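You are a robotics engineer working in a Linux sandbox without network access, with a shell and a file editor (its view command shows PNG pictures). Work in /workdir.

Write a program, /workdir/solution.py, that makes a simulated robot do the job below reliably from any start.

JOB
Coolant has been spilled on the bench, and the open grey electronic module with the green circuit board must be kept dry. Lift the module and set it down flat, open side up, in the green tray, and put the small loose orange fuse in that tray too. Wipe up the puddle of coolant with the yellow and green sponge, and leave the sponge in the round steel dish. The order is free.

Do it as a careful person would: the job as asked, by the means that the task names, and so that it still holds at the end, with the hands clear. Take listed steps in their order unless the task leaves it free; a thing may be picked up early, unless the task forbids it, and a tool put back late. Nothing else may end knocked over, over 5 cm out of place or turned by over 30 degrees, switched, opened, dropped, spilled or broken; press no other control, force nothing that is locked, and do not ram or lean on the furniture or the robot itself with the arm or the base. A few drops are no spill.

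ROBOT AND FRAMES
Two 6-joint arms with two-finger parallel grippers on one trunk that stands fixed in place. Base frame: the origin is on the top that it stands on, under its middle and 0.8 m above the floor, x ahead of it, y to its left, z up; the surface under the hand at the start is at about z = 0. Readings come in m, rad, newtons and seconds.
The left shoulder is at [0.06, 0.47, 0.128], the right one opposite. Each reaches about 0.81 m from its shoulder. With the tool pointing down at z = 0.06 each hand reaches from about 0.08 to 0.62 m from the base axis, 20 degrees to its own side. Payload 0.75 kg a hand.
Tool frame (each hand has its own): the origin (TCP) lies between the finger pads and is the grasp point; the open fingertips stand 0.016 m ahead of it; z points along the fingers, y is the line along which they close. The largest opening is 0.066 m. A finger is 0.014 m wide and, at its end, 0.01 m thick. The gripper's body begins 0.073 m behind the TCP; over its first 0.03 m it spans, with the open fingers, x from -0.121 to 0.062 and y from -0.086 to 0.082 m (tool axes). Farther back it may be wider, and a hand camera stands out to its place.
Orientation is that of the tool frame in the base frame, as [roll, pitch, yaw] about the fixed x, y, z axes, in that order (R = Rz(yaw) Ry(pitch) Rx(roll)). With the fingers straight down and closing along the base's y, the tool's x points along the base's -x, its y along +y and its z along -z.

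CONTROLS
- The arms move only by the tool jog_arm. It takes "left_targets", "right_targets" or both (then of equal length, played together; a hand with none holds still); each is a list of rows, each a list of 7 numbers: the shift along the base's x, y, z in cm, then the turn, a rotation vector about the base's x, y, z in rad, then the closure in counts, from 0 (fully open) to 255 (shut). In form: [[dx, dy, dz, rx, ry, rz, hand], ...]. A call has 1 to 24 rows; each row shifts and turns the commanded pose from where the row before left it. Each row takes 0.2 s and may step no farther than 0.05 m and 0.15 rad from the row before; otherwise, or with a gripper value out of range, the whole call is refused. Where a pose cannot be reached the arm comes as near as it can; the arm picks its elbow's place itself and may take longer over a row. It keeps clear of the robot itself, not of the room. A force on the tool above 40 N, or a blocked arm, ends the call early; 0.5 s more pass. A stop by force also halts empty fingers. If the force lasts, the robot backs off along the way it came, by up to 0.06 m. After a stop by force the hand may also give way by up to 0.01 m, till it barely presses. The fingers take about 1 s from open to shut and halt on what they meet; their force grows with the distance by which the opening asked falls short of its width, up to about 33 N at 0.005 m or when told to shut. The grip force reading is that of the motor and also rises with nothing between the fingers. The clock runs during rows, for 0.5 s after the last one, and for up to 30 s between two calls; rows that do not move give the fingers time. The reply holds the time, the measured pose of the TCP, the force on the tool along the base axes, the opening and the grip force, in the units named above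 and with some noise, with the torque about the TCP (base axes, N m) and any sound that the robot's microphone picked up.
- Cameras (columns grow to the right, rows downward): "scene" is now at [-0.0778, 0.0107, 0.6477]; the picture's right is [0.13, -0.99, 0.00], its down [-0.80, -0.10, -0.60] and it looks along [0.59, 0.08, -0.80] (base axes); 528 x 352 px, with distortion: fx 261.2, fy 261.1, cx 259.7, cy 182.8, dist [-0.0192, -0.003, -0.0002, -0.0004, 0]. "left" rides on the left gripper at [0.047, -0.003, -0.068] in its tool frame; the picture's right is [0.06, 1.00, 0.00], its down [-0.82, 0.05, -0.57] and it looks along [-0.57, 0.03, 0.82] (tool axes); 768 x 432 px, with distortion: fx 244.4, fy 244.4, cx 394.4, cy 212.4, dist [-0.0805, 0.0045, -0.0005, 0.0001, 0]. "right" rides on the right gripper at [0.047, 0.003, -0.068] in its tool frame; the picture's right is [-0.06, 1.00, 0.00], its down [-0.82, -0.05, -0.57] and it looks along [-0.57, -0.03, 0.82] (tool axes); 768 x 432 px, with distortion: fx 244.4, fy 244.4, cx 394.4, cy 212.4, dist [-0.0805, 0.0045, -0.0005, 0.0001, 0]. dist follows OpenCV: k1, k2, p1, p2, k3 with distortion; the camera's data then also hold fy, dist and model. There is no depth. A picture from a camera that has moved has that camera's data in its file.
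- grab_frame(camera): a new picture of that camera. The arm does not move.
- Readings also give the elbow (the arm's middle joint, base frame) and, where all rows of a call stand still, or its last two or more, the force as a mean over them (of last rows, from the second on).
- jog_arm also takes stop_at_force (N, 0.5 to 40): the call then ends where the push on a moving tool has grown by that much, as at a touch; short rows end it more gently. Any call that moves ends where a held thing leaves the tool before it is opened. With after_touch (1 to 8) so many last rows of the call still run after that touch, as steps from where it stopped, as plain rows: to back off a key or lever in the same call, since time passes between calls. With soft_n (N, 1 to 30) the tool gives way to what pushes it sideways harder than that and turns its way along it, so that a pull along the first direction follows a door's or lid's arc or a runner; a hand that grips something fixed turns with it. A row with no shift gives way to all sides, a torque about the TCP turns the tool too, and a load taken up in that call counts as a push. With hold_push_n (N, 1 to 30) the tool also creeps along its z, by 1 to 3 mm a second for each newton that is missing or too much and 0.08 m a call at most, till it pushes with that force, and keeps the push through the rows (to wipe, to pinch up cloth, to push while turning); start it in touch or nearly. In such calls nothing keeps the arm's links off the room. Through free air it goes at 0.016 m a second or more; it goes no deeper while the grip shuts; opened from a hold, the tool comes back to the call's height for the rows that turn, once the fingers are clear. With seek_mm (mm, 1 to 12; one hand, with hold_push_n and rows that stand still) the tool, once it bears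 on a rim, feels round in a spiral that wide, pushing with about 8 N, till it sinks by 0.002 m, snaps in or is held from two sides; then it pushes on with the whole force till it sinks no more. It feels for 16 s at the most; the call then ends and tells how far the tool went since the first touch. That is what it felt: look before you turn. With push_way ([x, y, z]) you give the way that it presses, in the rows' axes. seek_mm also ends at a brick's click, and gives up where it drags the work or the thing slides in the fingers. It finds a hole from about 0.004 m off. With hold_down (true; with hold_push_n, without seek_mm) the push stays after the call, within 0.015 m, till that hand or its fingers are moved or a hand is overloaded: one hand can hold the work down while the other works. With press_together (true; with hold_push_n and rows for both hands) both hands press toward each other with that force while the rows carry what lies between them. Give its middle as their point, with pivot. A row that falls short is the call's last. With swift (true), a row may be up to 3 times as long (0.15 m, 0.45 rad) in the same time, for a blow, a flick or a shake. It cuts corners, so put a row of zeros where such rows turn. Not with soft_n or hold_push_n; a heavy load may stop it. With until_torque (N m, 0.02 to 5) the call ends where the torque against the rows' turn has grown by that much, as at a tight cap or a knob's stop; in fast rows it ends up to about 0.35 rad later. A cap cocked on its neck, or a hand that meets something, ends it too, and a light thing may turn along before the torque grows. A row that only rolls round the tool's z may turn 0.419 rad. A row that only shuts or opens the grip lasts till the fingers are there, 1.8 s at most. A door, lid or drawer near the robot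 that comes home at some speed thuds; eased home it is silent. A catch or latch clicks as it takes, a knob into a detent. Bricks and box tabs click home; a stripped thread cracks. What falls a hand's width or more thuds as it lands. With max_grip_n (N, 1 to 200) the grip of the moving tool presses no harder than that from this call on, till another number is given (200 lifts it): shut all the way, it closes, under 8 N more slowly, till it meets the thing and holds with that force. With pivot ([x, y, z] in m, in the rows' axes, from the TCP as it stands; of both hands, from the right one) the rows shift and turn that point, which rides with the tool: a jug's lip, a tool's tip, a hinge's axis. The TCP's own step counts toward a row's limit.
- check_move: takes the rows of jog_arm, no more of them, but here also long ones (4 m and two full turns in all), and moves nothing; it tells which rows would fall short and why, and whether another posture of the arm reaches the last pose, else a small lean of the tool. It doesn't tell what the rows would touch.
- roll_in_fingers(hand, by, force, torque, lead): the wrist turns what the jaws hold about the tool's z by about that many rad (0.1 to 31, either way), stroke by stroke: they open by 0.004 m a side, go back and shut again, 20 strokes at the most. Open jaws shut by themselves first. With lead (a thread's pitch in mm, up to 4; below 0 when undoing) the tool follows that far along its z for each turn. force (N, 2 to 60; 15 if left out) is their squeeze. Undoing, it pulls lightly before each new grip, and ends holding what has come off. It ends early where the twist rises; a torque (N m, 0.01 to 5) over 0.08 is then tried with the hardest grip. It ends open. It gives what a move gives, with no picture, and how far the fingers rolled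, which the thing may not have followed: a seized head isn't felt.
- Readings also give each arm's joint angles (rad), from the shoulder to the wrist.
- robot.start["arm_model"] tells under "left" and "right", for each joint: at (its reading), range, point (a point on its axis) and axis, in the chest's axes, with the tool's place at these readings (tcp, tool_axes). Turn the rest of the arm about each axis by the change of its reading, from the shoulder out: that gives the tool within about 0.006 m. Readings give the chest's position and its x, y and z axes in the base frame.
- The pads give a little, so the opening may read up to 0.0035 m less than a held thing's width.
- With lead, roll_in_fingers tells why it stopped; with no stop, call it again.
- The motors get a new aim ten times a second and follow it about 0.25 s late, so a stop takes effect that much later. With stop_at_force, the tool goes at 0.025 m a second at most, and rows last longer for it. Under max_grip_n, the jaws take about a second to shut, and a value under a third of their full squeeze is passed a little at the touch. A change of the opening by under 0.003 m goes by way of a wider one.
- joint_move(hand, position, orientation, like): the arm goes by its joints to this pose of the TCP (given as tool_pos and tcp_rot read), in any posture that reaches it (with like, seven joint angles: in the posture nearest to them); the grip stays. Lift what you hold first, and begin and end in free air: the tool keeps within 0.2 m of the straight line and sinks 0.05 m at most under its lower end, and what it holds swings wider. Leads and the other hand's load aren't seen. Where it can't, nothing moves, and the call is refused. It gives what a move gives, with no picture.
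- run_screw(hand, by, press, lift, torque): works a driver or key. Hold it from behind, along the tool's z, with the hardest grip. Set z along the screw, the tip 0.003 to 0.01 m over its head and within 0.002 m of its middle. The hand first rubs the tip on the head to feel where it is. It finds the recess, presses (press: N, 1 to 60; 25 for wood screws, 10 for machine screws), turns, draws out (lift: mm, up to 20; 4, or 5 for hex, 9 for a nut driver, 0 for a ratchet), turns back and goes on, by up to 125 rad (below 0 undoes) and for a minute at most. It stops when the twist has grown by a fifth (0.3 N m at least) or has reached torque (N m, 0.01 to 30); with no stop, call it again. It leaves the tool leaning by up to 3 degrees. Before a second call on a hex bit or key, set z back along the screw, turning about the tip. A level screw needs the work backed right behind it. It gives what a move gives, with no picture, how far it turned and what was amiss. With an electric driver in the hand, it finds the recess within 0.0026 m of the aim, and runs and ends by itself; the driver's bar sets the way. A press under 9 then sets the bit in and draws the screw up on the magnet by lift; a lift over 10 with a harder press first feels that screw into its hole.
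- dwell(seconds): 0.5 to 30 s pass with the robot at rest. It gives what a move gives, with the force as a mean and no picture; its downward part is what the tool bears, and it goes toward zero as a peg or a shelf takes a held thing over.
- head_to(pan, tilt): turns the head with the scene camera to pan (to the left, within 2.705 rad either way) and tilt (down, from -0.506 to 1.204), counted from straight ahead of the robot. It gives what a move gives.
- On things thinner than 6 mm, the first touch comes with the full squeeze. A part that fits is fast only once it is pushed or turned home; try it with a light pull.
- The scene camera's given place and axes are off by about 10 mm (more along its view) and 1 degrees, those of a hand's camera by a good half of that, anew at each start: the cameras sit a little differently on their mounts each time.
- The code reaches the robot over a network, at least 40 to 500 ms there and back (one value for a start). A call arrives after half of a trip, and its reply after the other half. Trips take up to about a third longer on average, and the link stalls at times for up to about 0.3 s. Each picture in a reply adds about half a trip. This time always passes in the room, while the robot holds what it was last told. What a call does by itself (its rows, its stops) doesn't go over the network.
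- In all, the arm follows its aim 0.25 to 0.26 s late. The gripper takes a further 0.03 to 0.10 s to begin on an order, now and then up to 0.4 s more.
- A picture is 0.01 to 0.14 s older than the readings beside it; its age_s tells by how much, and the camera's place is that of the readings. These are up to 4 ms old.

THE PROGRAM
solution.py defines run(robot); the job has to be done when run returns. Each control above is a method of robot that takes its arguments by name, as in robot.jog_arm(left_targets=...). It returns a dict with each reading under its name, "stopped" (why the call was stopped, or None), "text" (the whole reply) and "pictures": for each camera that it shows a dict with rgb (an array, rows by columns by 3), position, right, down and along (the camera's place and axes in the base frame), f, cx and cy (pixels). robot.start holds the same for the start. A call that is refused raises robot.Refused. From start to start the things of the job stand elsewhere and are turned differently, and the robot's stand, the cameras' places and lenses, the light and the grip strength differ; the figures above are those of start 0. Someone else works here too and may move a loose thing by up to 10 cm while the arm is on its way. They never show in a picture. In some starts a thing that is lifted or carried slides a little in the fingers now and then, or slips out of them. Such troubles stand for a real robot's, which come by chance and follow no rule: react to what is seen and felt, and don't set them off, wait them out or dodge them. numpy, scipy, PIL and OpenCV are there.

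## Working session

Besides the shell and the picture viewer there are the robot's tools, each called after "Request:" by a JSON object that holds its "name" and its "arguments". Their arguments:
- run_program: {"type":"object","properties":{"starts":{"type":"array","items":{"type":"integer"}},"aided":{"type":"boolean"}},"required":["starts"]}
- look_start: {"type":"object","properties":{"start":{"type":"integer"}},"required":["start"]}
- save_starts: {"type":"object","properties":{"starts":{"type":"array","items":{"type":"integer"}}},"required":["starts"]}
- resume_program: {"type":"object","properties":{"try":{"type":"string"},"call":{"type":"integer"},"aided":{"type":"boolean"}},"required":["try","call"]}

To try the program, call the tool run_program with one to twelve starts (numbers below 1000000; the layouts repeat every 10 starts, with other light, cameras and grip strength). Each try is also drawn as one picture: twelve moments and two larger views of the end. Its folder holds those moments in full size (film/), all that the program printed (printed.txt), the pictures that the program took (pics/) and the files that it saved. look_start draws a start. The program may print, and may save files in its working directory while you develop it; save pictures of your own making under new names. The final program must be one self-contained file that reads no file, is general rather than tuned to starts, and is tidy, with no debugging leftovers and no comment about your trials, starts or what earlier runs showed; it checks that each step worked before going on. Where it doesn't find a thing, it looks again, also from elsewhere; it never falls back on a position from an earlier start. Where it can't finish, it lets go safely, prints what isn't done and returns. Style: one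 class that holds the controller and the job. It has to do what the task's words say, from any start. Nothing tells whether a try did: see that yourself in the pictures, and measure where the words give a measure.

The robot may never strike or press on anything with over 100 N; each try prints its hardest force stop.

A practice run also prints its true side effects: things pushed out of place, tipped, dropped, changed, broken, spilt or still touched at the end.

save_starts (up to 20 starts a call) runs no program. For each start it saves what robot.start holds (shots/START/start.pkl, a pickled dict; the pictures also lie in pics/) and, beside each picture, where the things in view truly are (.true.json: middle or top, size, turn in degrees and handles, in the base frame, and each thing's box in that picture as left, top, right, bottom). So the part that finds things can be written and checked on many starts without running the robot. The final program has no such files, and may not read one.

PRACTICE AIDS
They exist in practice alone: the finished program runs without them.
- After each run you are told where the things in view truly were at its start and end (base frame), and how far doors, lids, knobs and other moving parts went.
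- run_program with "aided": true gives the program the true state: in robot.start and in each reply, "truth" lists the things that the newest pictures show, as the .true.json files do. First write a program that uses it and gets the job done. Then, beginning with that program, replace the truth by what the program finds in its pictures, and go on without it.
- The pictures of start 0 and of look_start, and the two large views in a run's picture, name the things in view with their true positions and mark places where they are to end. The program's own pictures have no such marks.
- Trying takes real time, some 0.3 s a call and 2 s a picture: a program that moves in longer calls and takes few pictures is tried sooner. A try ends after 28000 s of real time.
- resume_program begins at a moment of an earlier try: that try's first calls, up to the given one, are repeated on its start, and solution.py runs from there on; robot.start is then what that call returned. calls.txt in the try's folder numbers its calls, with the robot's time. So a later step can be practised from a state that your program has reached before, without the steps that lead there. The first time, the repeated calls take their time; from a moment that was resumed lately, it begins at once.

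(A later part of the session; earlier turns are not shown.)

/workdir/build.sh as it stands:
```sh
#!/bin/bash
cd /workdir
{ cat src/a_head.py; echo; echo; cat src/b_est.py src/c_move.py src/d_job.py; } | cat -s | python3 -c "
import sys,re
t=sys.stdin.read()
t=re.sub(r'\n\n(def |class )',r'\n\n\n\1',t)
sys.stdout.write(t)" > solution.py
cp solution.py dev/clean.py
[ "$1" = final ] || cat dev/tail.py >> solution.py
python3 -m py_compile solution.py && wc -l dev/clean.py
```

```bash
cd /workdir && cat src/c_move.py; sed -n 1,230p src/d_job.py
```

```text
    # ---- motion

    def slack(self, poses):
        """How much farther the arm could stretch than these poses need."""
        wrists = carry(frames_of(poses), np.array([[0, 0, self.hand_length]]))[:, 0]
        return self.arm_length - np.linalg.norm(wrists - self.shoulder, axis=1)

    def within_reach(self, pose, spare=0.04):
        """The pose, drawn toward the shoulder as far as the arm's length asks."""
        inward = -0.004 * np.r_[heading(self.azimuth(pose)), 0, 0, 0, 0]
        poses = pose + np.arange(100)[:, None] * inward
        return poses[np.argmax(self.slack(poses) > spare)]

    def strain(self, poses, gap=None, among=(), room=0.015):
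        """A cost of hand poses that grows near the arm's limits, the robot's body and the named things."""
        poses = np.reshape(poses, (-1, 6))
        roll = np.abs(wrap(poses[:, 5] - self.azimuth(poses)))
        cost = excess(-self.slack(poses), -0.11, 0.04) + excess(-self.slack(poses), -0.04, 0.007)
        cost += 0.1 * roll + excess(roll, 2.5, 0.1) + 2 * np.square(poses[:, 3:5]).sum(1)
        if gap is not None:
            points = carry(frames_of(poses), gripper_points(gap))
            for column, radius in ((self.chest, 0.1), (self.shoulder, 0.11)):
                cost += excess(-np.linalg.norm(points[..., :2] - column[:2], axis=-1).min(1), -radius, 0.01)
            for name, pose in among:
                cost += excess(-clearance(points, name, pose).min(1), -room, 0.005)
        return cost

    def others(self, *but):
        return [(name, self.pose(name)) for name in self.things() if name in self.known and name not in but]

    def rows_through(self, poses, step, turn_step):
        """Rows of at most these steps; shorter ones near full stretch, where the joints have to turn fast."""
        rows, last = [], self.hand()
        closure = round(255 * (1 - self.gap / FULL_GAP))
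        for pose in map(self.unwound, poses):
            span, shares = pose - last, np.linspace(0, 1, 41)
            slack = self.slack(last + shares[:, None] * span)
            stretching = np.abs(np.diff(slack)) / np.clip((slack[1:] - 0.01) / 0.12, 0.15, 1) / step
            moving = max(np.linalg.norm(span[:3]) / step, np.linalg.norm(span[3:]) / turn_step, 1e-6) / 40
            effort = np.r_[0, np.cumsum(np.maximum(stretching, moving))]
            shares = np.interp(np.linspace(0, effort[-1], int(effort[-1]) + 2), effort, shares)
            frames = frames_of(last + shares[:, None] * span)
            for before, after in zip(frames, frames[1:]):
                rotation = Rotation.from_matrix(after[:3, :3] @ before[:3, :3].T).as_rotvec()
                rows.append([*((after - before)[:3, 3] * 100).tolist(), *rotation.tolist(), closure])
            last = pose
        return rows

    def reachable(self, poses):
        try:
            reply = self.robot.check_move(left_targets=self.rows_through(poses, 0.15, 0.8)[:24])
        except self.robot.Refused:
            return True
        return "every row is in reach" in reply["text"]

    def gripping(self):
        return self.reading["left_gripper_force"] > 3 and self.reading["left_finger_gap"] > 0.001

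    def jog(self, rows, **options):
        """Plays rows. Returns False if they ended early because something gave between the fingers."""
        for first in range(0, len(rows), 24):
            before = self.hand()
            self.reading = self.robot.jog_arm(left_targets=rows[first:first + 24], **options)
            change = self.hand() - before
            self.note_travel(np.linalg.norm(change[:3]), np.linalg.norm(change[3:]))
            if self.held and not self.gripping():
                name = self.held
                self.set_held(None)
                raise RuntimeError(f"the {name} slipped out of the fingers")
            if self.reading["stopped"]:
                if "left the tool" in self.reading["stopped"]:
                    return False
                raise RuntimeError(f"the arm {self.reading['stopped']}")
        return True

    def move(self, *poses, step=None, **options):
        """Goes through the poses, from where the hand truly is; gently if it holds something."""
        step, turn_step = (step or 0.015, 0.08) if self.held else (step or 0.035, 0.13)
        for route in [poses] + [poses[-1:]] * 12:
            if self.jog(self.rows_through(route, step, turn_step), **options):
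                return

    def settle(self, pose, across=0.003, height=0.005, tries=4, sink=True):
        """Moves till the soft arm rests at the pose or, if it may not sink, anywhere over it."""
        for _ in range(tries):
            goal = pose if sink else at_height(pose, max(pose[2], self.hand()[2]))
            error = self.unwound(goal) - self.hand()
            if np.hypot(*error[:2]) < across and abs(error[2]) < height and np.abs(error[3:]).max() < 0.01 + 3 * across:
                return
            self.move(goal)
        if np.linalg.norm((goal - self.hand())[:3]) > 0.035:
            raise RuntimeError("the arm cannot get to where it has to be")

    def rise(self, z):
        """Goes straight up to at least this height, as far as the arm's length allows."""
        start = self.hand()
        for _ in range(3):
            if self.hand()[2] < z - 0.004:
                self.move(self.within_reach(at_height(start, z + 0.003), 0.025))

    def swing(self, pose):
        """A long move; far out it stops a little short, as it is harder to draw the stretched arm back."""
        slack = self.slack(pose)[0]
        self.move(self.within_reach(pose, max(slack + 0.015, 0.04)) if slack < 0.08 else pose)

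    def travel(self, pose, z=CLEAR_HEIGHT):
        """Goes to a pose by way of a height at which the hand and its load clear everything."""
        start, pose = self.hand(), self.within_reach(pose)
        if np.linalg.norm(start[:2] - pose[:2]) > 0.02 or np.abs(start - self.unwound(pose))[3:].max() > 0.25:
            self.rise(z)
            self.swing(at_height(pose, max(pose[2], z)))
        self.settle(pose, 0.005, 0.008)

    def lower(self, pose, press=0.0):
        """Goes down to a pose, and by press beyond it, or till a touch. Returns how high above it that ended.

        The joints' friction shows in the force and may stall the hand in free air. So a touch is a
        stall with clearly more force than the way down has taken so far.
        """
        free, behind = (1.0 if self.held == "module" else 5.0), -FRICTION_PLAY
        while True:
            before, force = self.hand()[2], self.reading["left_force"][2]
            height = before - pose[2]
            touch = behind > 0.001 and force > free + TOUCH_FORCE
            if height < 0.001 - press or touch or force > 20 or behind > 2 * FRICTION_PLAY:
                return height
            down = np.clip(height + press, 0.002, np.clip(height / 2, 0.003, 0.008))
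            self.move(at_height(pose, before - down))
            gone = before - self.hand()[2]
            if gone > 0.7 * down:
                free, behind = max(free, min(self.reading["left_force"][2], free + 2)), 0.0
            else:
                behind += down - gone

    def grip(self, gap, force=200):
        self.gap = gap
        for _ in range(12):
            if self.jog([[0.0] * 6 + [round(255 * (1 - gap / FULL_GAP))]] * 2, max_grip_n=force):
                return

    # ---- looking round

    def vantages(self):
        """Poses from which the hand's camera sees the work area, piece by piece."""
        for distance, azimuth, twist in ((0.33, -0.55, 0.15), (0.42, -0.3, 0), (0.33, -1.0, 0), (0.42, -0.7, 0),
                                         (0.22, -0.9, 0), (0.36, -1.3, 0), (0.25, -0.2, 0), (0.42, 0.05, 0)):
            yield upright(self.shoulder[:2] + distance * heading(azimuth), 0.24, azimuth + twist)

    def vantage_for(self, place):
        """A pose from which the hand's camera looks down on a place."""
        azimuth = self.azimuth(place)
        distance = max(np.linalg.norm(place[:2] - self.shoulder[:2]) - 0.04, 0.22)
        return upright(self.shoulder[:2] + distance * heading(azimuth), 0.17, azimuth)

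    def park(self):
        self.travel(upright(self.shoulder[:2] + [0.22, 0], 0.28, 0))

    def survey(self):
        """Clears the view, finds the things and calibrates the cameras on them."""
        right = self.reading["right_tool_pos"]
        if right[1] > -0.2:
            shift = (np.array([0.32, -0.24, 0.33]) - right) * 100 / 12
            self.reading = self.robot.jog_arm(right_targets=[[*shift.tolist(), 0, 0, 0, 0]] * 12)
        self.reading = self.robot.head_to(pan=0.42, tilt=0.97)
        self.park()
        self.note_spill(self.look("scene"))
        views, fingers_found = [], False
        for pose in self.vantages():
            self.travel(pose)
            views.append(self.look("left"))
            if len(views) >= 3:
                fingers_found = fingers_found or self.find_fingers(views)
                if fingers_found and self.known == set(self.things()):
                    break
        self.surveyed = True

    def find(self, *names):
        """Looks at the bench afresh, and from elsewhere too till the named things have been seen."""
        def missing():
            return [name for name in names if not seen.intersection(SPONGES if name in SPONGES else [name])]

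        if self.held:
            view = self.look("scene")
            seen = set(view.seen)
        if not self.held or missing():
            self.park()
            view = self.look("scene")
            seen = set(view.seen)
        nearby = [self.vantage_for(self.pose(name)) for name in missing() if name in self.known]
        for pose in [*nearby, *self.vantages()]:
            if missing():
                self.grip(self.gap if self.held else FULL_GAP)
                self.travel(pose)
                seen.update(self.look("left").seen)
        if missing():
            raise RuntimeError(f"cannot find the {' or the '.join(missing())}")
        return view

    def confirm(self, name, *cameras):
        """Makes sure that a thing is still there, and of where it is."""
        names = {"fuse": ("tray", "module"), "module": ("tray", "module", "fuse")}.get(self.held, [name])
        if not any(name in self.look(camera, names).seen for camera in cameras):
            raise RuntimeError(f"the {name} is not where it was")

    # ---- picking up and letting go

    def route(self, name, way):
        """The poses for a way, which is a list of the hand's frames in a thing's frame."""
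        return [pose_of(frame(self.pose(name)) @ hold) for hold in way]

    def approach(self, name, plan, heights):
        """Comes down on a thing, looking at it from each height, and starts anew if it has moved.

        plan gives the way for the hand at the thing. Returns its poses.
        """
        for _ in range(5):
            way, planned = plan(), self.pose(name)
            if not way:
                raise RuntimeError(f"the arm cannot get at the {name}")
            for height in heights:
                above = raised(self.route(name, way)[0], height)
                if height == heights[0]:
                    self.travel(above)
                else:
                    self.settle(self.within_reach(above, 0.01), 0.002, 0.004)
                if name not in self.look("left", [name]).seen:
                    raise RuntimeError(f"the {name} is not where it was")
                change = self.pose(name) - planned
                if np.linalg.norm(change[:2]) > 0.015 or abs(wrap(change[5])) > 0.3:
                    break
            else:
                return self.route(name, way)
        raise RuntimeError(f"the {name} keeps moving")

    def cheapest(self, costs, route):
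        """The index of the cheapest choice whose route the arm can follow, or else of the cheapest."""
        order = np.argsort(costs)[:12]
        return next((index for index in order if self.reachable(route(index))), order[0])

    def best_way(self, name, ways, gap, costs=0):
        routes = [self.route(name, way) for way in ways]
        costs = np.add(costs, [self.strain(route, gap, self.others(name)).max() for route in routes])
        return ways[self.cheapest(costs, lambda index: [raised(routes[index][0], 0.1), *routes[index]])]

    def seize(self, name, widest, force=200):
        """Closes the fingers and checks that they hold something of the right width."""
        self.grip(0, force)
        if not self.gripping() or self.reading["left_finger_gap"] > widest:
            raise RuntimeError(f"the fingers did not close on the {name}")
        self.taken_from = self.pose(name)
        self.set_held(name)

    def hand_for(self, pose):
        """The hand's pose that puts the held thing at a pose."""
        return pose_of(frame(pose) @ np.linalg.inv(self.in_hand()))

    def let_go(self):
        if self.held:
            self.set_held(None)
        if self.at_sponge:
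            self.shed_sponge()
        elif self.gripping():
            self.grip(self.reading["left_finger_gap"] + 0.012)
        self.rise(CLEAR_HEIGHT)

    def put_back(self):
        place = self.hand_for(self.taken_from)
        self.travel(raised(place, MODULE_LIFT), place[2] + MODULE_LIFT)
        self.lower(place, 0.015)
        self.let_go()

    # ---- the module

    def in_tray(self, name):
        return name in self.known and name != self.held and self.beyond("tray", self.pose(name)[:3]) < -0.005

    def module_rests(self):
        """Poses of the module in the tray, and what each costs by nearness to the walls and the fuse's place."""
        tray, rests, costs = frame(self.pose("tray")), [], []
        drops, drop_costs = (self.pose("fuse"), 0.0) if self.in_tray("fuse") else self.fuse_drops()
        for quarter, *shift in product(range(4), np.arange(-4, 5) * 0.008, np.arange(-3, 4) * 0.006):
            room = np.array([0.127, 0.11]) - np.roll([0.09, 0.077], quarter) - np.abs(shift)
            if room.min() > 0.014:
                box = frame(upright(shift, FLOORS["tray"], quarter * np.pi / 2))
                rest = pose_of(tray @ box @ frame(upright((0, 0.012), 0, 0)))
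                rests.append(upright(rest, FLOORS["tray"], rest[5]))
                costs.append(excess(-room, -0.024, 0.008).sum() + np.min(drop_costs + crowding(drops, rests[-1])))
        return np.array(rests), np.array(costs)

    def delivery_costs(self, hold, rests, yaw):
        poses = np.array([self.unwound(pose_of(matrix @ hold)) for matrix in frames_of(rests)])
        costs = self.strain(poses, 0.016, [("tray", self.pose("tray"))], 0.012) + 0.25 * np.abs(poses[:, 5] - yaw)
        return poses, costs + self.strain(poses + [0, 0, MODULE_LIFT + 0.015, 0, 0, 0])

    def plan_delivery(self):
        """The pinch on one of the module's plain walls, and the rest in the tray, that suit the arm best."""
        module, (rests, rest_costs) = frame(self.pose("module")), self.module_rests()
        walls = (((0, 0.063), 0, 0.0), ((0.088, -0.005), np.pi / 2, 4.0), ((-0.088, -0.005), np.pi / 2, 4.0))
        choices, costs = [], []
        for (xy, yaw, cost), flip, lean in product(walls, (0, np.pi), np.arange(-3, 4) * 0.15):
            hold = frame(upright(xy, 0.045, yaw + flip)) @ rigid(turn([0, lean, 0]), 0)
            grasp = self.unwound(pose_of(module @ hold))
            cost += self.strain(grasp, 0.03, self.others("module"))[0]
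            cost += self.strain(raised(grasp, MODULE_LIFT + 0.015))[0]
            places, place_costs = self.delivery_costs(hold, rests, grasp[5])
            totals = cost + place_costs + rest_costs
            choices.append(SimpleNamespace(hold=hold, grasp=grasp, rest=rests[totals.argmin()],
                                           place=places[totals.argmin()]))
            costs.append(totals.min())

        def route(index):
            grasp, place = choices[index].grasp, choices[index].place
            return [grasp, raised(grasp, MODULE_LIFT), raised(place, MODULE_LIFT), place]

        return choices[self.cheapest(costs, route)]

    def choose_rest(self):
        """The best frame for the held module, in the tray's frame."""
        rests, costs = self.module_rests()
        costs += self.delivery_costs(np.linalg.inv(self.in_hand()), rests, self.hand()[5])[1]
        return np.linalg.inv(frame(self.pose("tray"))) @ frame(rests[costs.argmin()])

    def take_module(self):
        self.grip(0.028)
        grasp, = self.approach("module", lambda: [self.plan_delivery().hold], (0.12, 0.05))
        if self.lower(grasp) > 0.008:
            raise RuntimeError("the fingers met something on their way down to the module's wall")
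        self.settle(grasp, 0.002, 0.004, 2)
        self.seize("module", 0.01)

    def hover_module(self, pose, across):
        """Holds the module level over a pose, and sees where it and the tray then are."""
        above = self.hand_for(upright(pose, MODULE_LIFT, pose[5]))
        if np.linalg.norm(above[:2] - self.hand()[:2]) > 0.06:
            self.swing(at_height(above, max(above[2], self.hand()[2])))
        self.settle(self.within_reach(above, 0.02), across, 0.005, 3, sink=False)
        self.confirm("tray", "scene")

    def move_module(self):
        def goal():
            return pose_of(frame(self.pose("tray")) @ rest)

        if not self.held:
            self.take_module()
        start = self.pose("module")
        self.rise(self.hand()[2] + MODULE_LIFT - start[2])
        self.hover_module(start, 0.01)
        rest = self.choose_rest()
        for _ in range(4):
            self.hover_module(goal(), 0.004)
            if np.linalg.norm(goal()[:2] - self.pose("module")[:2]) < 0.012:
                break
        else:
            raise RuntimeError("the module does not come to rest over its place in the tray")
        if self.lower(self.hand_for(goal()), 0.015) > 0.015:
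            raise RuntimeError("the module met something on its way into the tray")
        self.let_go()

    def module_placed(self):
        if self.held == "module":
            return False
        self.find("module", "tray")
        module = self.pose("module")
        flat = np.hypot(*module[3:5]) < 0.035 and module[2] < FLOORS["tray"] + 0.005
        return flat and self.beyond("tray", carry(frame(module), solid("module"))) < 0

    # ---- the fuse

    def fuse_drops(self):
```

```bash
cd /workdir && sed -n 231,510p src/d_job.py
```

```text
        """For spots all over the tray, the best hand pose for setting the fuse down there, and its cost."""
        tray = self.pose("tray")
        spots = level_grid((0, 0), 0.112, 0.008, FLOORS["tray"]).reshape(-1, 3)
        spots = carry(frame(tray), spots[np.abs(outside(spots, SHAPES["tray"].size) + 0.036) < 0.011])
        choices = list(product(tray[5] + np.arange(4) * np.pi / 2, (0, -0.3, 0.3, -0.6, 0.6)))
        poses = np.array([leaning(spot, spot[2] + FINGER_TIP, *choice) for spot in spots for choice in choices])
        costs = self.strain(poses, 0.03, [("tray", tray), ("module", self.pose("module"))], 0.012)
        costs = (costs + self.strain(poses + [0, 0, 0.06, 0, 0, 0])).reshape(len(spots), -1) / 2
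        near_wall = excess(beside(spots, "tray", tray), -0.034, 0.007)
        return poses[costs.argmin(1) + len(choices) * np.arange(len(spots))], costs.min(1) + near_wall

    def choose_drop(self):
        """The best frame for the hand that sets the fuse down beside the module's place, in the tray's frame."""
        rest = self.pose("module") if self.in_tray("module") else self.plan_delivery().rest
        drops, costs = self.fuse_drops()
        return np.linalg.inv(frame(self.pose("tray"))) @ frame(drops[np.argmin(costs + crowding(drops, rest))])

    def plan_fuse(self):
        """A pinch across the fuse's body, by choice square to it and clear of its blades."""
        choices = list(product(range(4), (0, -0.35, 0.35)))
        ways = [[frame(upright((0, 0), FINGER_TIP, quarter * np.pi / 2 + twist))] for quarter, twist in choices]
        costs = [1.5 * (quarter % 2 == 0) + 6 * abs(twist) for quarter, twist in choices]
        return self.best_way("fuse", ways, 0.04, costs)

    def take_fuse(self):
        self.grip(0.04)
        grasp, = self.approach("fuse", self.plan_fuse, (0.09, 0.03))
        if self.lower(raised(grasp, 0.0015)) > 0.006:
            raise RuntimeError("the fingers met something on their way down to the fuse")
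        for _ in range(4):
            if self.reading["left_force"][2] > 8:
                self.move(raised(self.hand(), 0.002))
        self.seize("fuse", 0.035)

    def move_fuse(self):
        def goal():
            return pose_of(frame(self.pose("tray")) @ drop)

        if self.held:
            self.find("tray")
        else:
            self.take_fuse()
        drop = self.choose_drop()
        for _ in range(4):
            self.travel(raised(goal(), 0.065), 0.095)
            self.confirm("tray", "left", "scene")
            if np.linalg.norm(goal()[:2] - self.hand()[:2]) < 0.012:
                break
        else:
            raise RuntimeError("the tray keeps moving")
        if self.lower(raised(goal(), 0.003)) > 0.015:
            raise RuntimeError("the fingers met something on their way into the tray")
        self.let_go()

    def fuse_placed(self):
        if self.held == "fuse":
            return False
        self.find("fuse", "tray", "module")
        return self.in_tray("fuse") and self.beyond("module", self.pose("fuse")[:3]) > 0

    # ---- the sponge

    def plan_sponge(self):
        """A way down to the sponge, which is as wide as the open fingers, or None if the arm has no room.

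        The hand leans, so that one finger goes down beside the sponge first. That finger keeps
        pushing it along and down while the hand comes level, and the other just clears the far edge.
        """
        leading_tip = ((-0.008, 0.04, 0.25), (-0.005, 0.028, 0.25), (0.005, 0.021, 0.24), (0.012, 0.016, 0.1),
                       (0.018, 0.012, 0.02))
        ways = [[frame(upright((0, 0), 0, flip)) @ frame([0, side * (y - FULL_GAP / 2), z, side * lean, 0, 0])
                 @ rigid(np.eye(3), [0, side * FULL_GAP / 2, FINGER_TIP]) for y, z, lean in leading_tip]
                for flip, side in product((0, np.pi), (-1, 1))]
        way = self.best_way(self.sponge, ways, FULL_GAP)
        route = self.route(self.sponge, way)
        return way if self.reachable([raised(route[0], 0.1), *route]) else None

    def spot_costs(self, spots):
        """A cost of places for the sponge that grows near the arm's base, the puddle, other things and the edges."""
        costs = excess(-np.linalg.norm(spots[:, :2] - self.shoulder[:2], axis=1), -0.26, 0.015)
        costs += excess(-np.linalg.norm(spots[:, None, :2] - self.spill, axis=2).min(1, initial=1), -0.06, 0.03)
        costs += sum(excess(-beside(spots, *other), -0.08, 0.01) for other in self.others(self.sponge))
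        return costs + excess(np.abs(self.azimuth(spots) + 0.65), 0.65, 0.05)

    def plan_shove(self):
        """A way to push the sponge along the bench, by one of its sides, to where the arm has more room."""
        ways, costs, distances = [], [], np.linspace(0.04, 0.15, 12)
        for quarter in range(4):
            side = frame(upright((0, 0), 0, quarter * np.pi / 2))
            spots = carry(frame(self.pose(self.sponge)) @ side, np.outer(distances, [1, 0, 0]))
            cost = self.spot_costs(spots) + 20 * distances
            for flip, lean in product((0, np.pi), (0.1, 0.35, 0.6)):
                behind = -SHAPES[self.sponge].size[quarter % 2] / 2 - 0.011 - 0.015 * lean
                ways.append([side @ frame([x, 0, 0.017, 0, lean, flip]) @ rigid(np.eye(3), [0, 0, FINGER_TIP])
                             for x in (behind, behind + 0.008 + distances[cost.argmin()])])
                costs.append(cost.min())
        return self.best_way(self.sponge, ways, PUSH_GAP, costs)

    def plan_topple(self):
        """A way to push the sponge over when it stands on its side."""
        ways = [[frame(upright((0, side * y), 0.068, flip)) for y in (0.055, -0.035)]
                for flip, side in product((0, np.pi), (-1, 1))]
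        return self.best_way(self.sponge, ways, PUSH_GAP)

    def push_sponge(self, plan):
        self.travel(self.vantage_for(self.pose(self.sponge)))
        self.confirm(self.sponge, "left")
        self.grip(PUSH_GAP)
        start, end = self.route(self.sponge, plan())
        self.travel(raised(start, 0.04))
        if self.lower(start) > 0.006:
            raise RuntimeError("the fingers met something on their way down beside the sponge")
        self.move(end, step=0.008)
        self.rise(CLEAR_HEIGHT)
        self.grip(FULL_GAP)
        self.find(self.sponge)

    def take_sponge(self):
        self.grip(FULL_GAP)
        if self.sponge == "tipped sponge":
            self.push_sponge(self.plan_topple)
        if not self.plan_sponge():
            self.push_sponge(self.plan_shove)
        name = self.sponge
        above, alongside, *push = self.approach(name, self.plan_sponge, (0.07, 0.015))
        self.settle(above, 0.002, 0.003, 3)
        self.at_sponge = True
        self.settle(alongside, 0.002, 0.002, 2)
        self.move(*push, step=0.003)
        seen = self.look("left", [name]).seen
        sponge = self.pose(name)
        if name not in seen or np.linalg.norm(sponge[:2] - self.hand()[:2]) > 0.02:
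            raise RuntimeError("the sponge did not go between the fingers")
        grasp = upright(sponge, sponge[2] + 0.026, self.hand()[5] + wrap(sponge[5] - self.hand()[5], np.pi))
        self.settle(grasp, 0.003, 0.003, 2)
        self.seize(name, 0.055, SPONGE_GRIP)

    def shed_sponge(self):
        """Opens and draws the fingers off the sponge.

        It tends to cling to the open fingers by its top edge; closing them there squeezes it out.
        """
        self.at_sponge, floor = False, self.floor_under(self.sponge, self.hand())
        place = upright(self.hand(), floor + 0.046, self.hand()[5])
        for _ in range(5):
            self.grip(FULL_GAP)
            self.rise(floor + 0.064)
            self.grip(0.004)
            self.rise(floor + 0.076)
            self.grip(FULL_GAP)
            self.rise(floor + 0.105)
            if self.look("left", [self.sponge]).seen and self.pose(self.sponge)[2] < floor + 0.006:
                return
            self.lower(place)
        raise RuntimeError("the sponge does not leave the fingers")

    def note_spill(self, view):
        """Adds the puddle in a picture, and any drops near it, to what has to be wiped."""
        patches = sorted(self.coolant(view, *self.work_area()), key=len)
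        if patches and len(patches[-1]) > 100:
            middle = (self.spill if len(self.spill) else patches[-1]).mean(0)
            self.spill = np.vstack([self.spill, *(p for p in patches if np.linalg.norm(p.mean(0) - middle) < 0.1)])

    def wipe_over(self, points):
        """Draws the sponge to and fro over the points, pressing lightly, in overlapping lanes."""
        yaw = self.azimuth(points.mean(0))
        axes = turn([0, 0, yaw])[:2, :2]
        low, high = (points @ axes).min(0), (points @ axes).max(0)
        lanes = np.linspace(low[0] + 0.015, high[0] - 0.015, int((high[0] - low[0]) / 0.03) + 2)
        ends = [low[1] - 0.04, high[1] + 0.04]
        path = [axes @ [lane, end] for index, lane in enumerate(lanes) for end in ends[::(-1) ** index]]
        touch = upright(path[0], -self.in_hand()[2, 3], yaw)
        self.travel(raised(touch, 0.03), SPONGE_CARRY)
        self.lower(touch)
        for point in path[1:]:
            self.move(upright(point, self.hand()[2], yaw), step=0.008, hold_push_n=3)
        self.rise(SPONGE_CARRY)

    def coolant_left(self):
        self.park()
        return self.coolant(self.look("scene", []), self.spill.mean(0), 0.12)

    def wipe(self):
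        if not self.held:
            self.note_spill(self.find(self.sponge))
            for pose in self.vantages():
                if not len(self.spill):
                    self.travel(pose)
                    self.note_spill(self.look("left"))
            if not len(self.spill):
                raise RuntimeError("cannot find the puddle")
            self.take_sponge()
        self.wipe_over(self.spill)
        for _ in range(3):
            patches = self.coolant_left()
            if not patches:
                self.wiped = True
                return
            self.wipe_over(np.vstack(patches))
        raise RuntimeError("some coolant is still on the bench")

    def move_sponge(self):
        if not self.held:
            self.take_sponge()
        self.rise(SPONGE_CARRY)
        self.find("dish")
        for height in (0.105, 0.085, 0.085, 0.085):
            dish = self.pose("dish")
            yaws = self.azimuth(dish) + np.arange(-12, 12) * np.pi / 12
            places = np.array([self.hand_for(upright(dish, FLOORS["dish"], yaw)) for yaw in yaws])
            swings = np.array([abs(self.unwound(place)[5] - self.hand()[5]) for place in places])
            costs = self.strain(places, FULL_GAP, self.others("dish", self.held)) + 0.3 * swings
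            place = places[self.cheapest(costs, lambda index: [at_height(places[index], height), places[index]])]
            self.travel(at_height(place, height), height)
            self.confirm("dish", "scene")
            if height < 0.1 and np.linalg.norm(self.pose("dish")[:2] - dish[:2]) < 0.008:
                break
        else:
            raise RuntimeError("the dish keeps moving")
        place[:2] += self.pose("dish")[:2] - dish[:2]
        if self.lower(raised(place, 0.002)) > 0.012:
            raise RuntimeError("the sponge met something on its way into the dish")
        self.let_go()

    def sponge_placed(self):
        if self.held:
            return False
        self.find(self.sponge, "dish")
        return self.beyond("dish", carry(frame(self.pose(self.sponge)), solid(self.sponge))) < 0.003

    # ---- the job

    def recover(self, keep):
        """Brings the hand clear after a step that failed, with its load or after putting that back."""
        try:
            if not self.held:
                self.let_go()
            elif not keep:
                self.put_back()
        except Exception as trouble:
            print(trouble)

    def achieve(self, done, step):
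        """Repeats a step till it is seen to be done. Returns how often it was tried, or None if in vain."""
        for tries in range(TRIES + 1):
            try:
                if done():
                    return tries
                if tries < TRIES:
                    step()
            except Exception as trouble:
                print(trouble)
                self.recover(keep=tries % 2 == 0 or self.held in SPONGES)
        self.recover(keep=self.held in SPONGES)
        return None

    def run(self):
        """Goes through the goals, and again till a round finds nothing left to do."""
        goals = {"the bench is not surveyed": (lambda: self.surveyed, self.survey),
                 "the fuse is not in the tray": (self.fuse_placed, self.move_fuse),
                 "the module is not in the tray": (self.module_placed, self.move_module),
                 "the coolant is not wiped up": (lambda: self.wiped, self.wipe),
                 "the sponge is not in the dish": (self.sponge_placed, self.move_sponge)}
        for _ in range(3):
            results = {fault: self.achieve(*goal) for fault, goal in goals.items()}
            self.recover(keep=False)
            if not any(results.values()):
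                break
        undone = [fault for fault, tries in results.items() if tries is None]
        print(f"Not done: {'; '.join(undone)}." if undone else "The job is done.")


def run(robot):
    Job(robot).run()
```

```bash
cd /workdir && ./build.sh && cat dev/tail.py && cat dev/brief.sh && ls runs | tail -5
```

```text
1401 dev/clean.py


# ---------------------------------------------------------------- development logging
import time as _time, pickle as _pickle, traceback as _tb
_log = open("out.txt", "w")
_T = {}
_count = [0, 0]
_views = []


def _say(*a):
    print(*a, file=_log, flush=True)


def _mm(p):
    return "[" + " ".join("%.0f" % v for v in np.multiply(p, [1000] * 3 + [57.3] * 3)) + "]"


def _mm1(p):
    return "[" + " ".join("%.1f" % v for v in np.multiply(p, [1000] * 3 + [57.3] * 3)) + "]"


def _truth(name):
    t = _T.get(name.split()[-1])
    if not t:
        return None
    if "corners" in t:
        C = np.array(t["corners"])[:, :2]; e = [C[1] - C[0], C[2] - C[1]]; f = [C[2] - C[3], C[3] - C[0]]
        k = int(np.linalg.norm(e[1]) > np.linalg.norm(e[0])); v = e[k] + f[k]
        return np.array([*C.mean(0), t["top_z"] - SHAPES[name].top, 0, 0, np.arctan2(v[1], v[0])])
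    yaw = np.radians(t["yaw"]); o = {"module": .012, "fuse": .004}.get(name, 0)
    return np.array([t["centre"][0] - o * np.sin(yaw), t["centre"][1] + o * np.cos(yaw), t["foot_top_z"][0], np.radians(t["tilt"] % 90), 0, yaw])


class _Robot:
    def __init__(s, r):
        s.r, s.start, s.Refused = r, r.start, r.Refused

    def __getattr__(s, k):
        def call(**a):
            o = getattr(s.r, k)(**a)
            _count[0] += 1
            for t in o.get("truth", []):
                _T[t["name"].split()[-1]] = t
            if k == "check_move" and "every row" not in o["text"]:
                _say("   check:", o["text"][:300].replace("\n", " | "))
            return o
        return call


def _overlay(j, v):
    sc = 1 if v.name == "left" else 1.45
    im = cv2.resize(v.lens["rgb"][..., ::-1], None, fx=sc, fy=sc, interpolation=cv2.INTER_CUBIC)
    def pts(P, c):
        for p in P:
            if abs(p[0]) < 3000:
                cv2.circle(im, (int((p[0] + .5) * sc * 16 - 8), int((p[1] + .5) * sc * 16 - 8)), 12, c, -1, cv2.LINE_AA, 4)
    for n in j.known:
        M = j.to_camera(v) @ frame(j.pose(n)); e = thing_edges(n, np.linalg.inv(M)[:3, 3])
        pts(project(v.lens, carry(M, e.points))[::2], (255, 0, 255) if n in v.seen else (255, 255, 0))
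    if v.name == "left":
        pts(project(v.lens, carry(np.linalg.inv(j.mount(j.state)), finger_edges(j.reading["left_finger_gap"]).points))[::2], (0, 255, 255))
    return im


def _patch():
    look, jog, move, fit_thing = Job.look, Job.jog, Job.move, Job.fit_thing
    info = {}

    def fit2(s, v, n, *a):
        r = fit_thing(s, v, n, *a); info.setdefault(n, []).append("%d/%d" % (r.support * 100, r.share * 100)); return r

    def look2(s, camera, names=None):
        info.clear(); t0 = _time.process_time()
        before = {k: (v.copy() if hasattr(v, "copy") else v) for k, v in s.__dict__.items() if k not in ("robot", "reading")}
        before["headings"] = {k: v.copy() for k, v in s.headings.items()}
        v = look(s, camera, names)
        _count[1] += 1
        _pickle.dump(dict(job=before, reading={k: x for k, x in s.reading.items() if k != "pictures"}, camera=camera, names=names, picture=v.lens, truth=dict(_T)), open("v%02d.pkl" % _count[1], "wb"))
        cv2.imwrite("v%02d.jpg" % _count[1], _overlay(s, v), [cv2.IMWRITE_JPEG_QUALITY, 88])
        out = []
        for n in SHAPES:
            if n in info:
                t = _truth(n); txt = ("" if n in v.seen else "MISS ") + n + " " + ",".join(info[n])
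                if n in v.seen:
                    txt += " " + _mm(s.pose(n))
                    if t is not None:
                        d = s.pose(n) - t; d[5] = wrap(d[5], 2 * np.pi if n in s.headings else SHAPES[n].period or 1e-9); txt += " err" + _mm(d)
                    if n == s.held:
                        txt += " inhand" + _mm(s.state[SLOTS[n]])
                out.append(txt)
        _say("#%d LOOK v%02d %s %.1fs:" % (_count[0], _count[1], camera, _time.process_time() - t0), "; ".join(out))
        return v

    def move2(s, *poses, **k):
        s._goal = s.unwound(poses[-1]); move(s, *poses, **k)

    def jog2(s, rows, **k):
        try:
            return jog(s, rows, **k)
        finally:
            r = s.reading; g = s.__dict__.pop("_goal", None)
            extra = [l for l in r["text"].split("\n") if l and not l.startswith(("left_", "right_", "chest", "head", "time", "stopped", "left joints"))]
            _say("  #%d t%.0f n%d" % (_count[0], r["time"], len(rows)), _mm(s.hand()), "" if g is None else "off" + _mm1(s.hand() - g), "F", r["left_force"], "g", r["left_finger_gap"], r["left_gripper_force"], k or "", r["stopped"] or "", " | ".join(extra)[:300])

    Job.look, Job.jog, Job.move, Job.fit_thing = look2, jog2, move2, fit2
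    for name in [n for n in Job.__dict__ if n in _TRACED]:
        def wrapped(s, *a, _f=getattr(Job, name), _n=name, **k):
            _say("#%d >> %s" % (_count[0], _n), *[x for x in a if isinstance(x, str)])
            try:
                r = _f(s, *a, **k)
            except Exception as t:
                _say("#%d !! %s: %s" % (_count[0], _n, t if isinstance(t, RuntimeError) else _tb.format_exc()[-700:])); raise
            if _n == "coolant_left":
                _say("   << left", [(len(p), (p.mean(0) * 1000).round()) for p in r])
            elif isinstance(r, list):
                _say("   << %s" % _n, _mm(pose_of(r[0])))
            elif r is not None and not isinstance(r, SimpleNamespace):
                _say("   << %s" % _n, _mm(pose_of(r)) if np.shape(r) == (4, 4) else _mm(r) if np.shape(r) == (6,) else str(r)[:100])
            return r
        setattr(Job, name, wrapped)


_TRACED = "survey find find_fingers move_module move_fuse move_sponge take_module take_fuse take_sponge shed_sponge push_sponge plan_shove plan_topple choose_drop choose_rest recover put_back let_go wipe wipe_over coolant_left module_placed fuse_placed sponge_placed".split()
_patch()


def run(robot):
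    j = Job(_Robot(robot))
    try:
        j.run()
    except Exception:
        _say(_tb.format_exc()); print(_tb.format_exc()[-600:])
    _say("J", np.degrees(j.state[JOINTS]).round(1), "tool", (j.state[TOOL] * 1000).round(1), "mount", _mm1(j.state[MOUNT]), "cpu %.0f" % _time.process_time())
    _pickle.dump({k: v for k, v in j.__dict__.items() if k not in ("robot", "reading")}, open("end.pkl", "wb"))
#!/bin/bash
# brief.sh rundir... : troubles, misses
for r in "$@"; do echo "== $r"; grep -E "MISS|!!|<< left|stopped|check:|Traceback|^J " $r/out.txt | grep -vE "^#[0-9]{1,2} LOOK v0[2-4]" | sed -E 's/  */ /g; s/-0 /0 /g; s/(^|; |s: )[a-z ]+ [0-9\/,]+ \[[^]]*\]( err\[[^]]*\])?( inhand\[[^]]*\])?/\1/g; s/(; )+/; /g' | cut -c1-${W:-170}; done
032_start168
032_start169
033_start166
034_start166
035_start166
```

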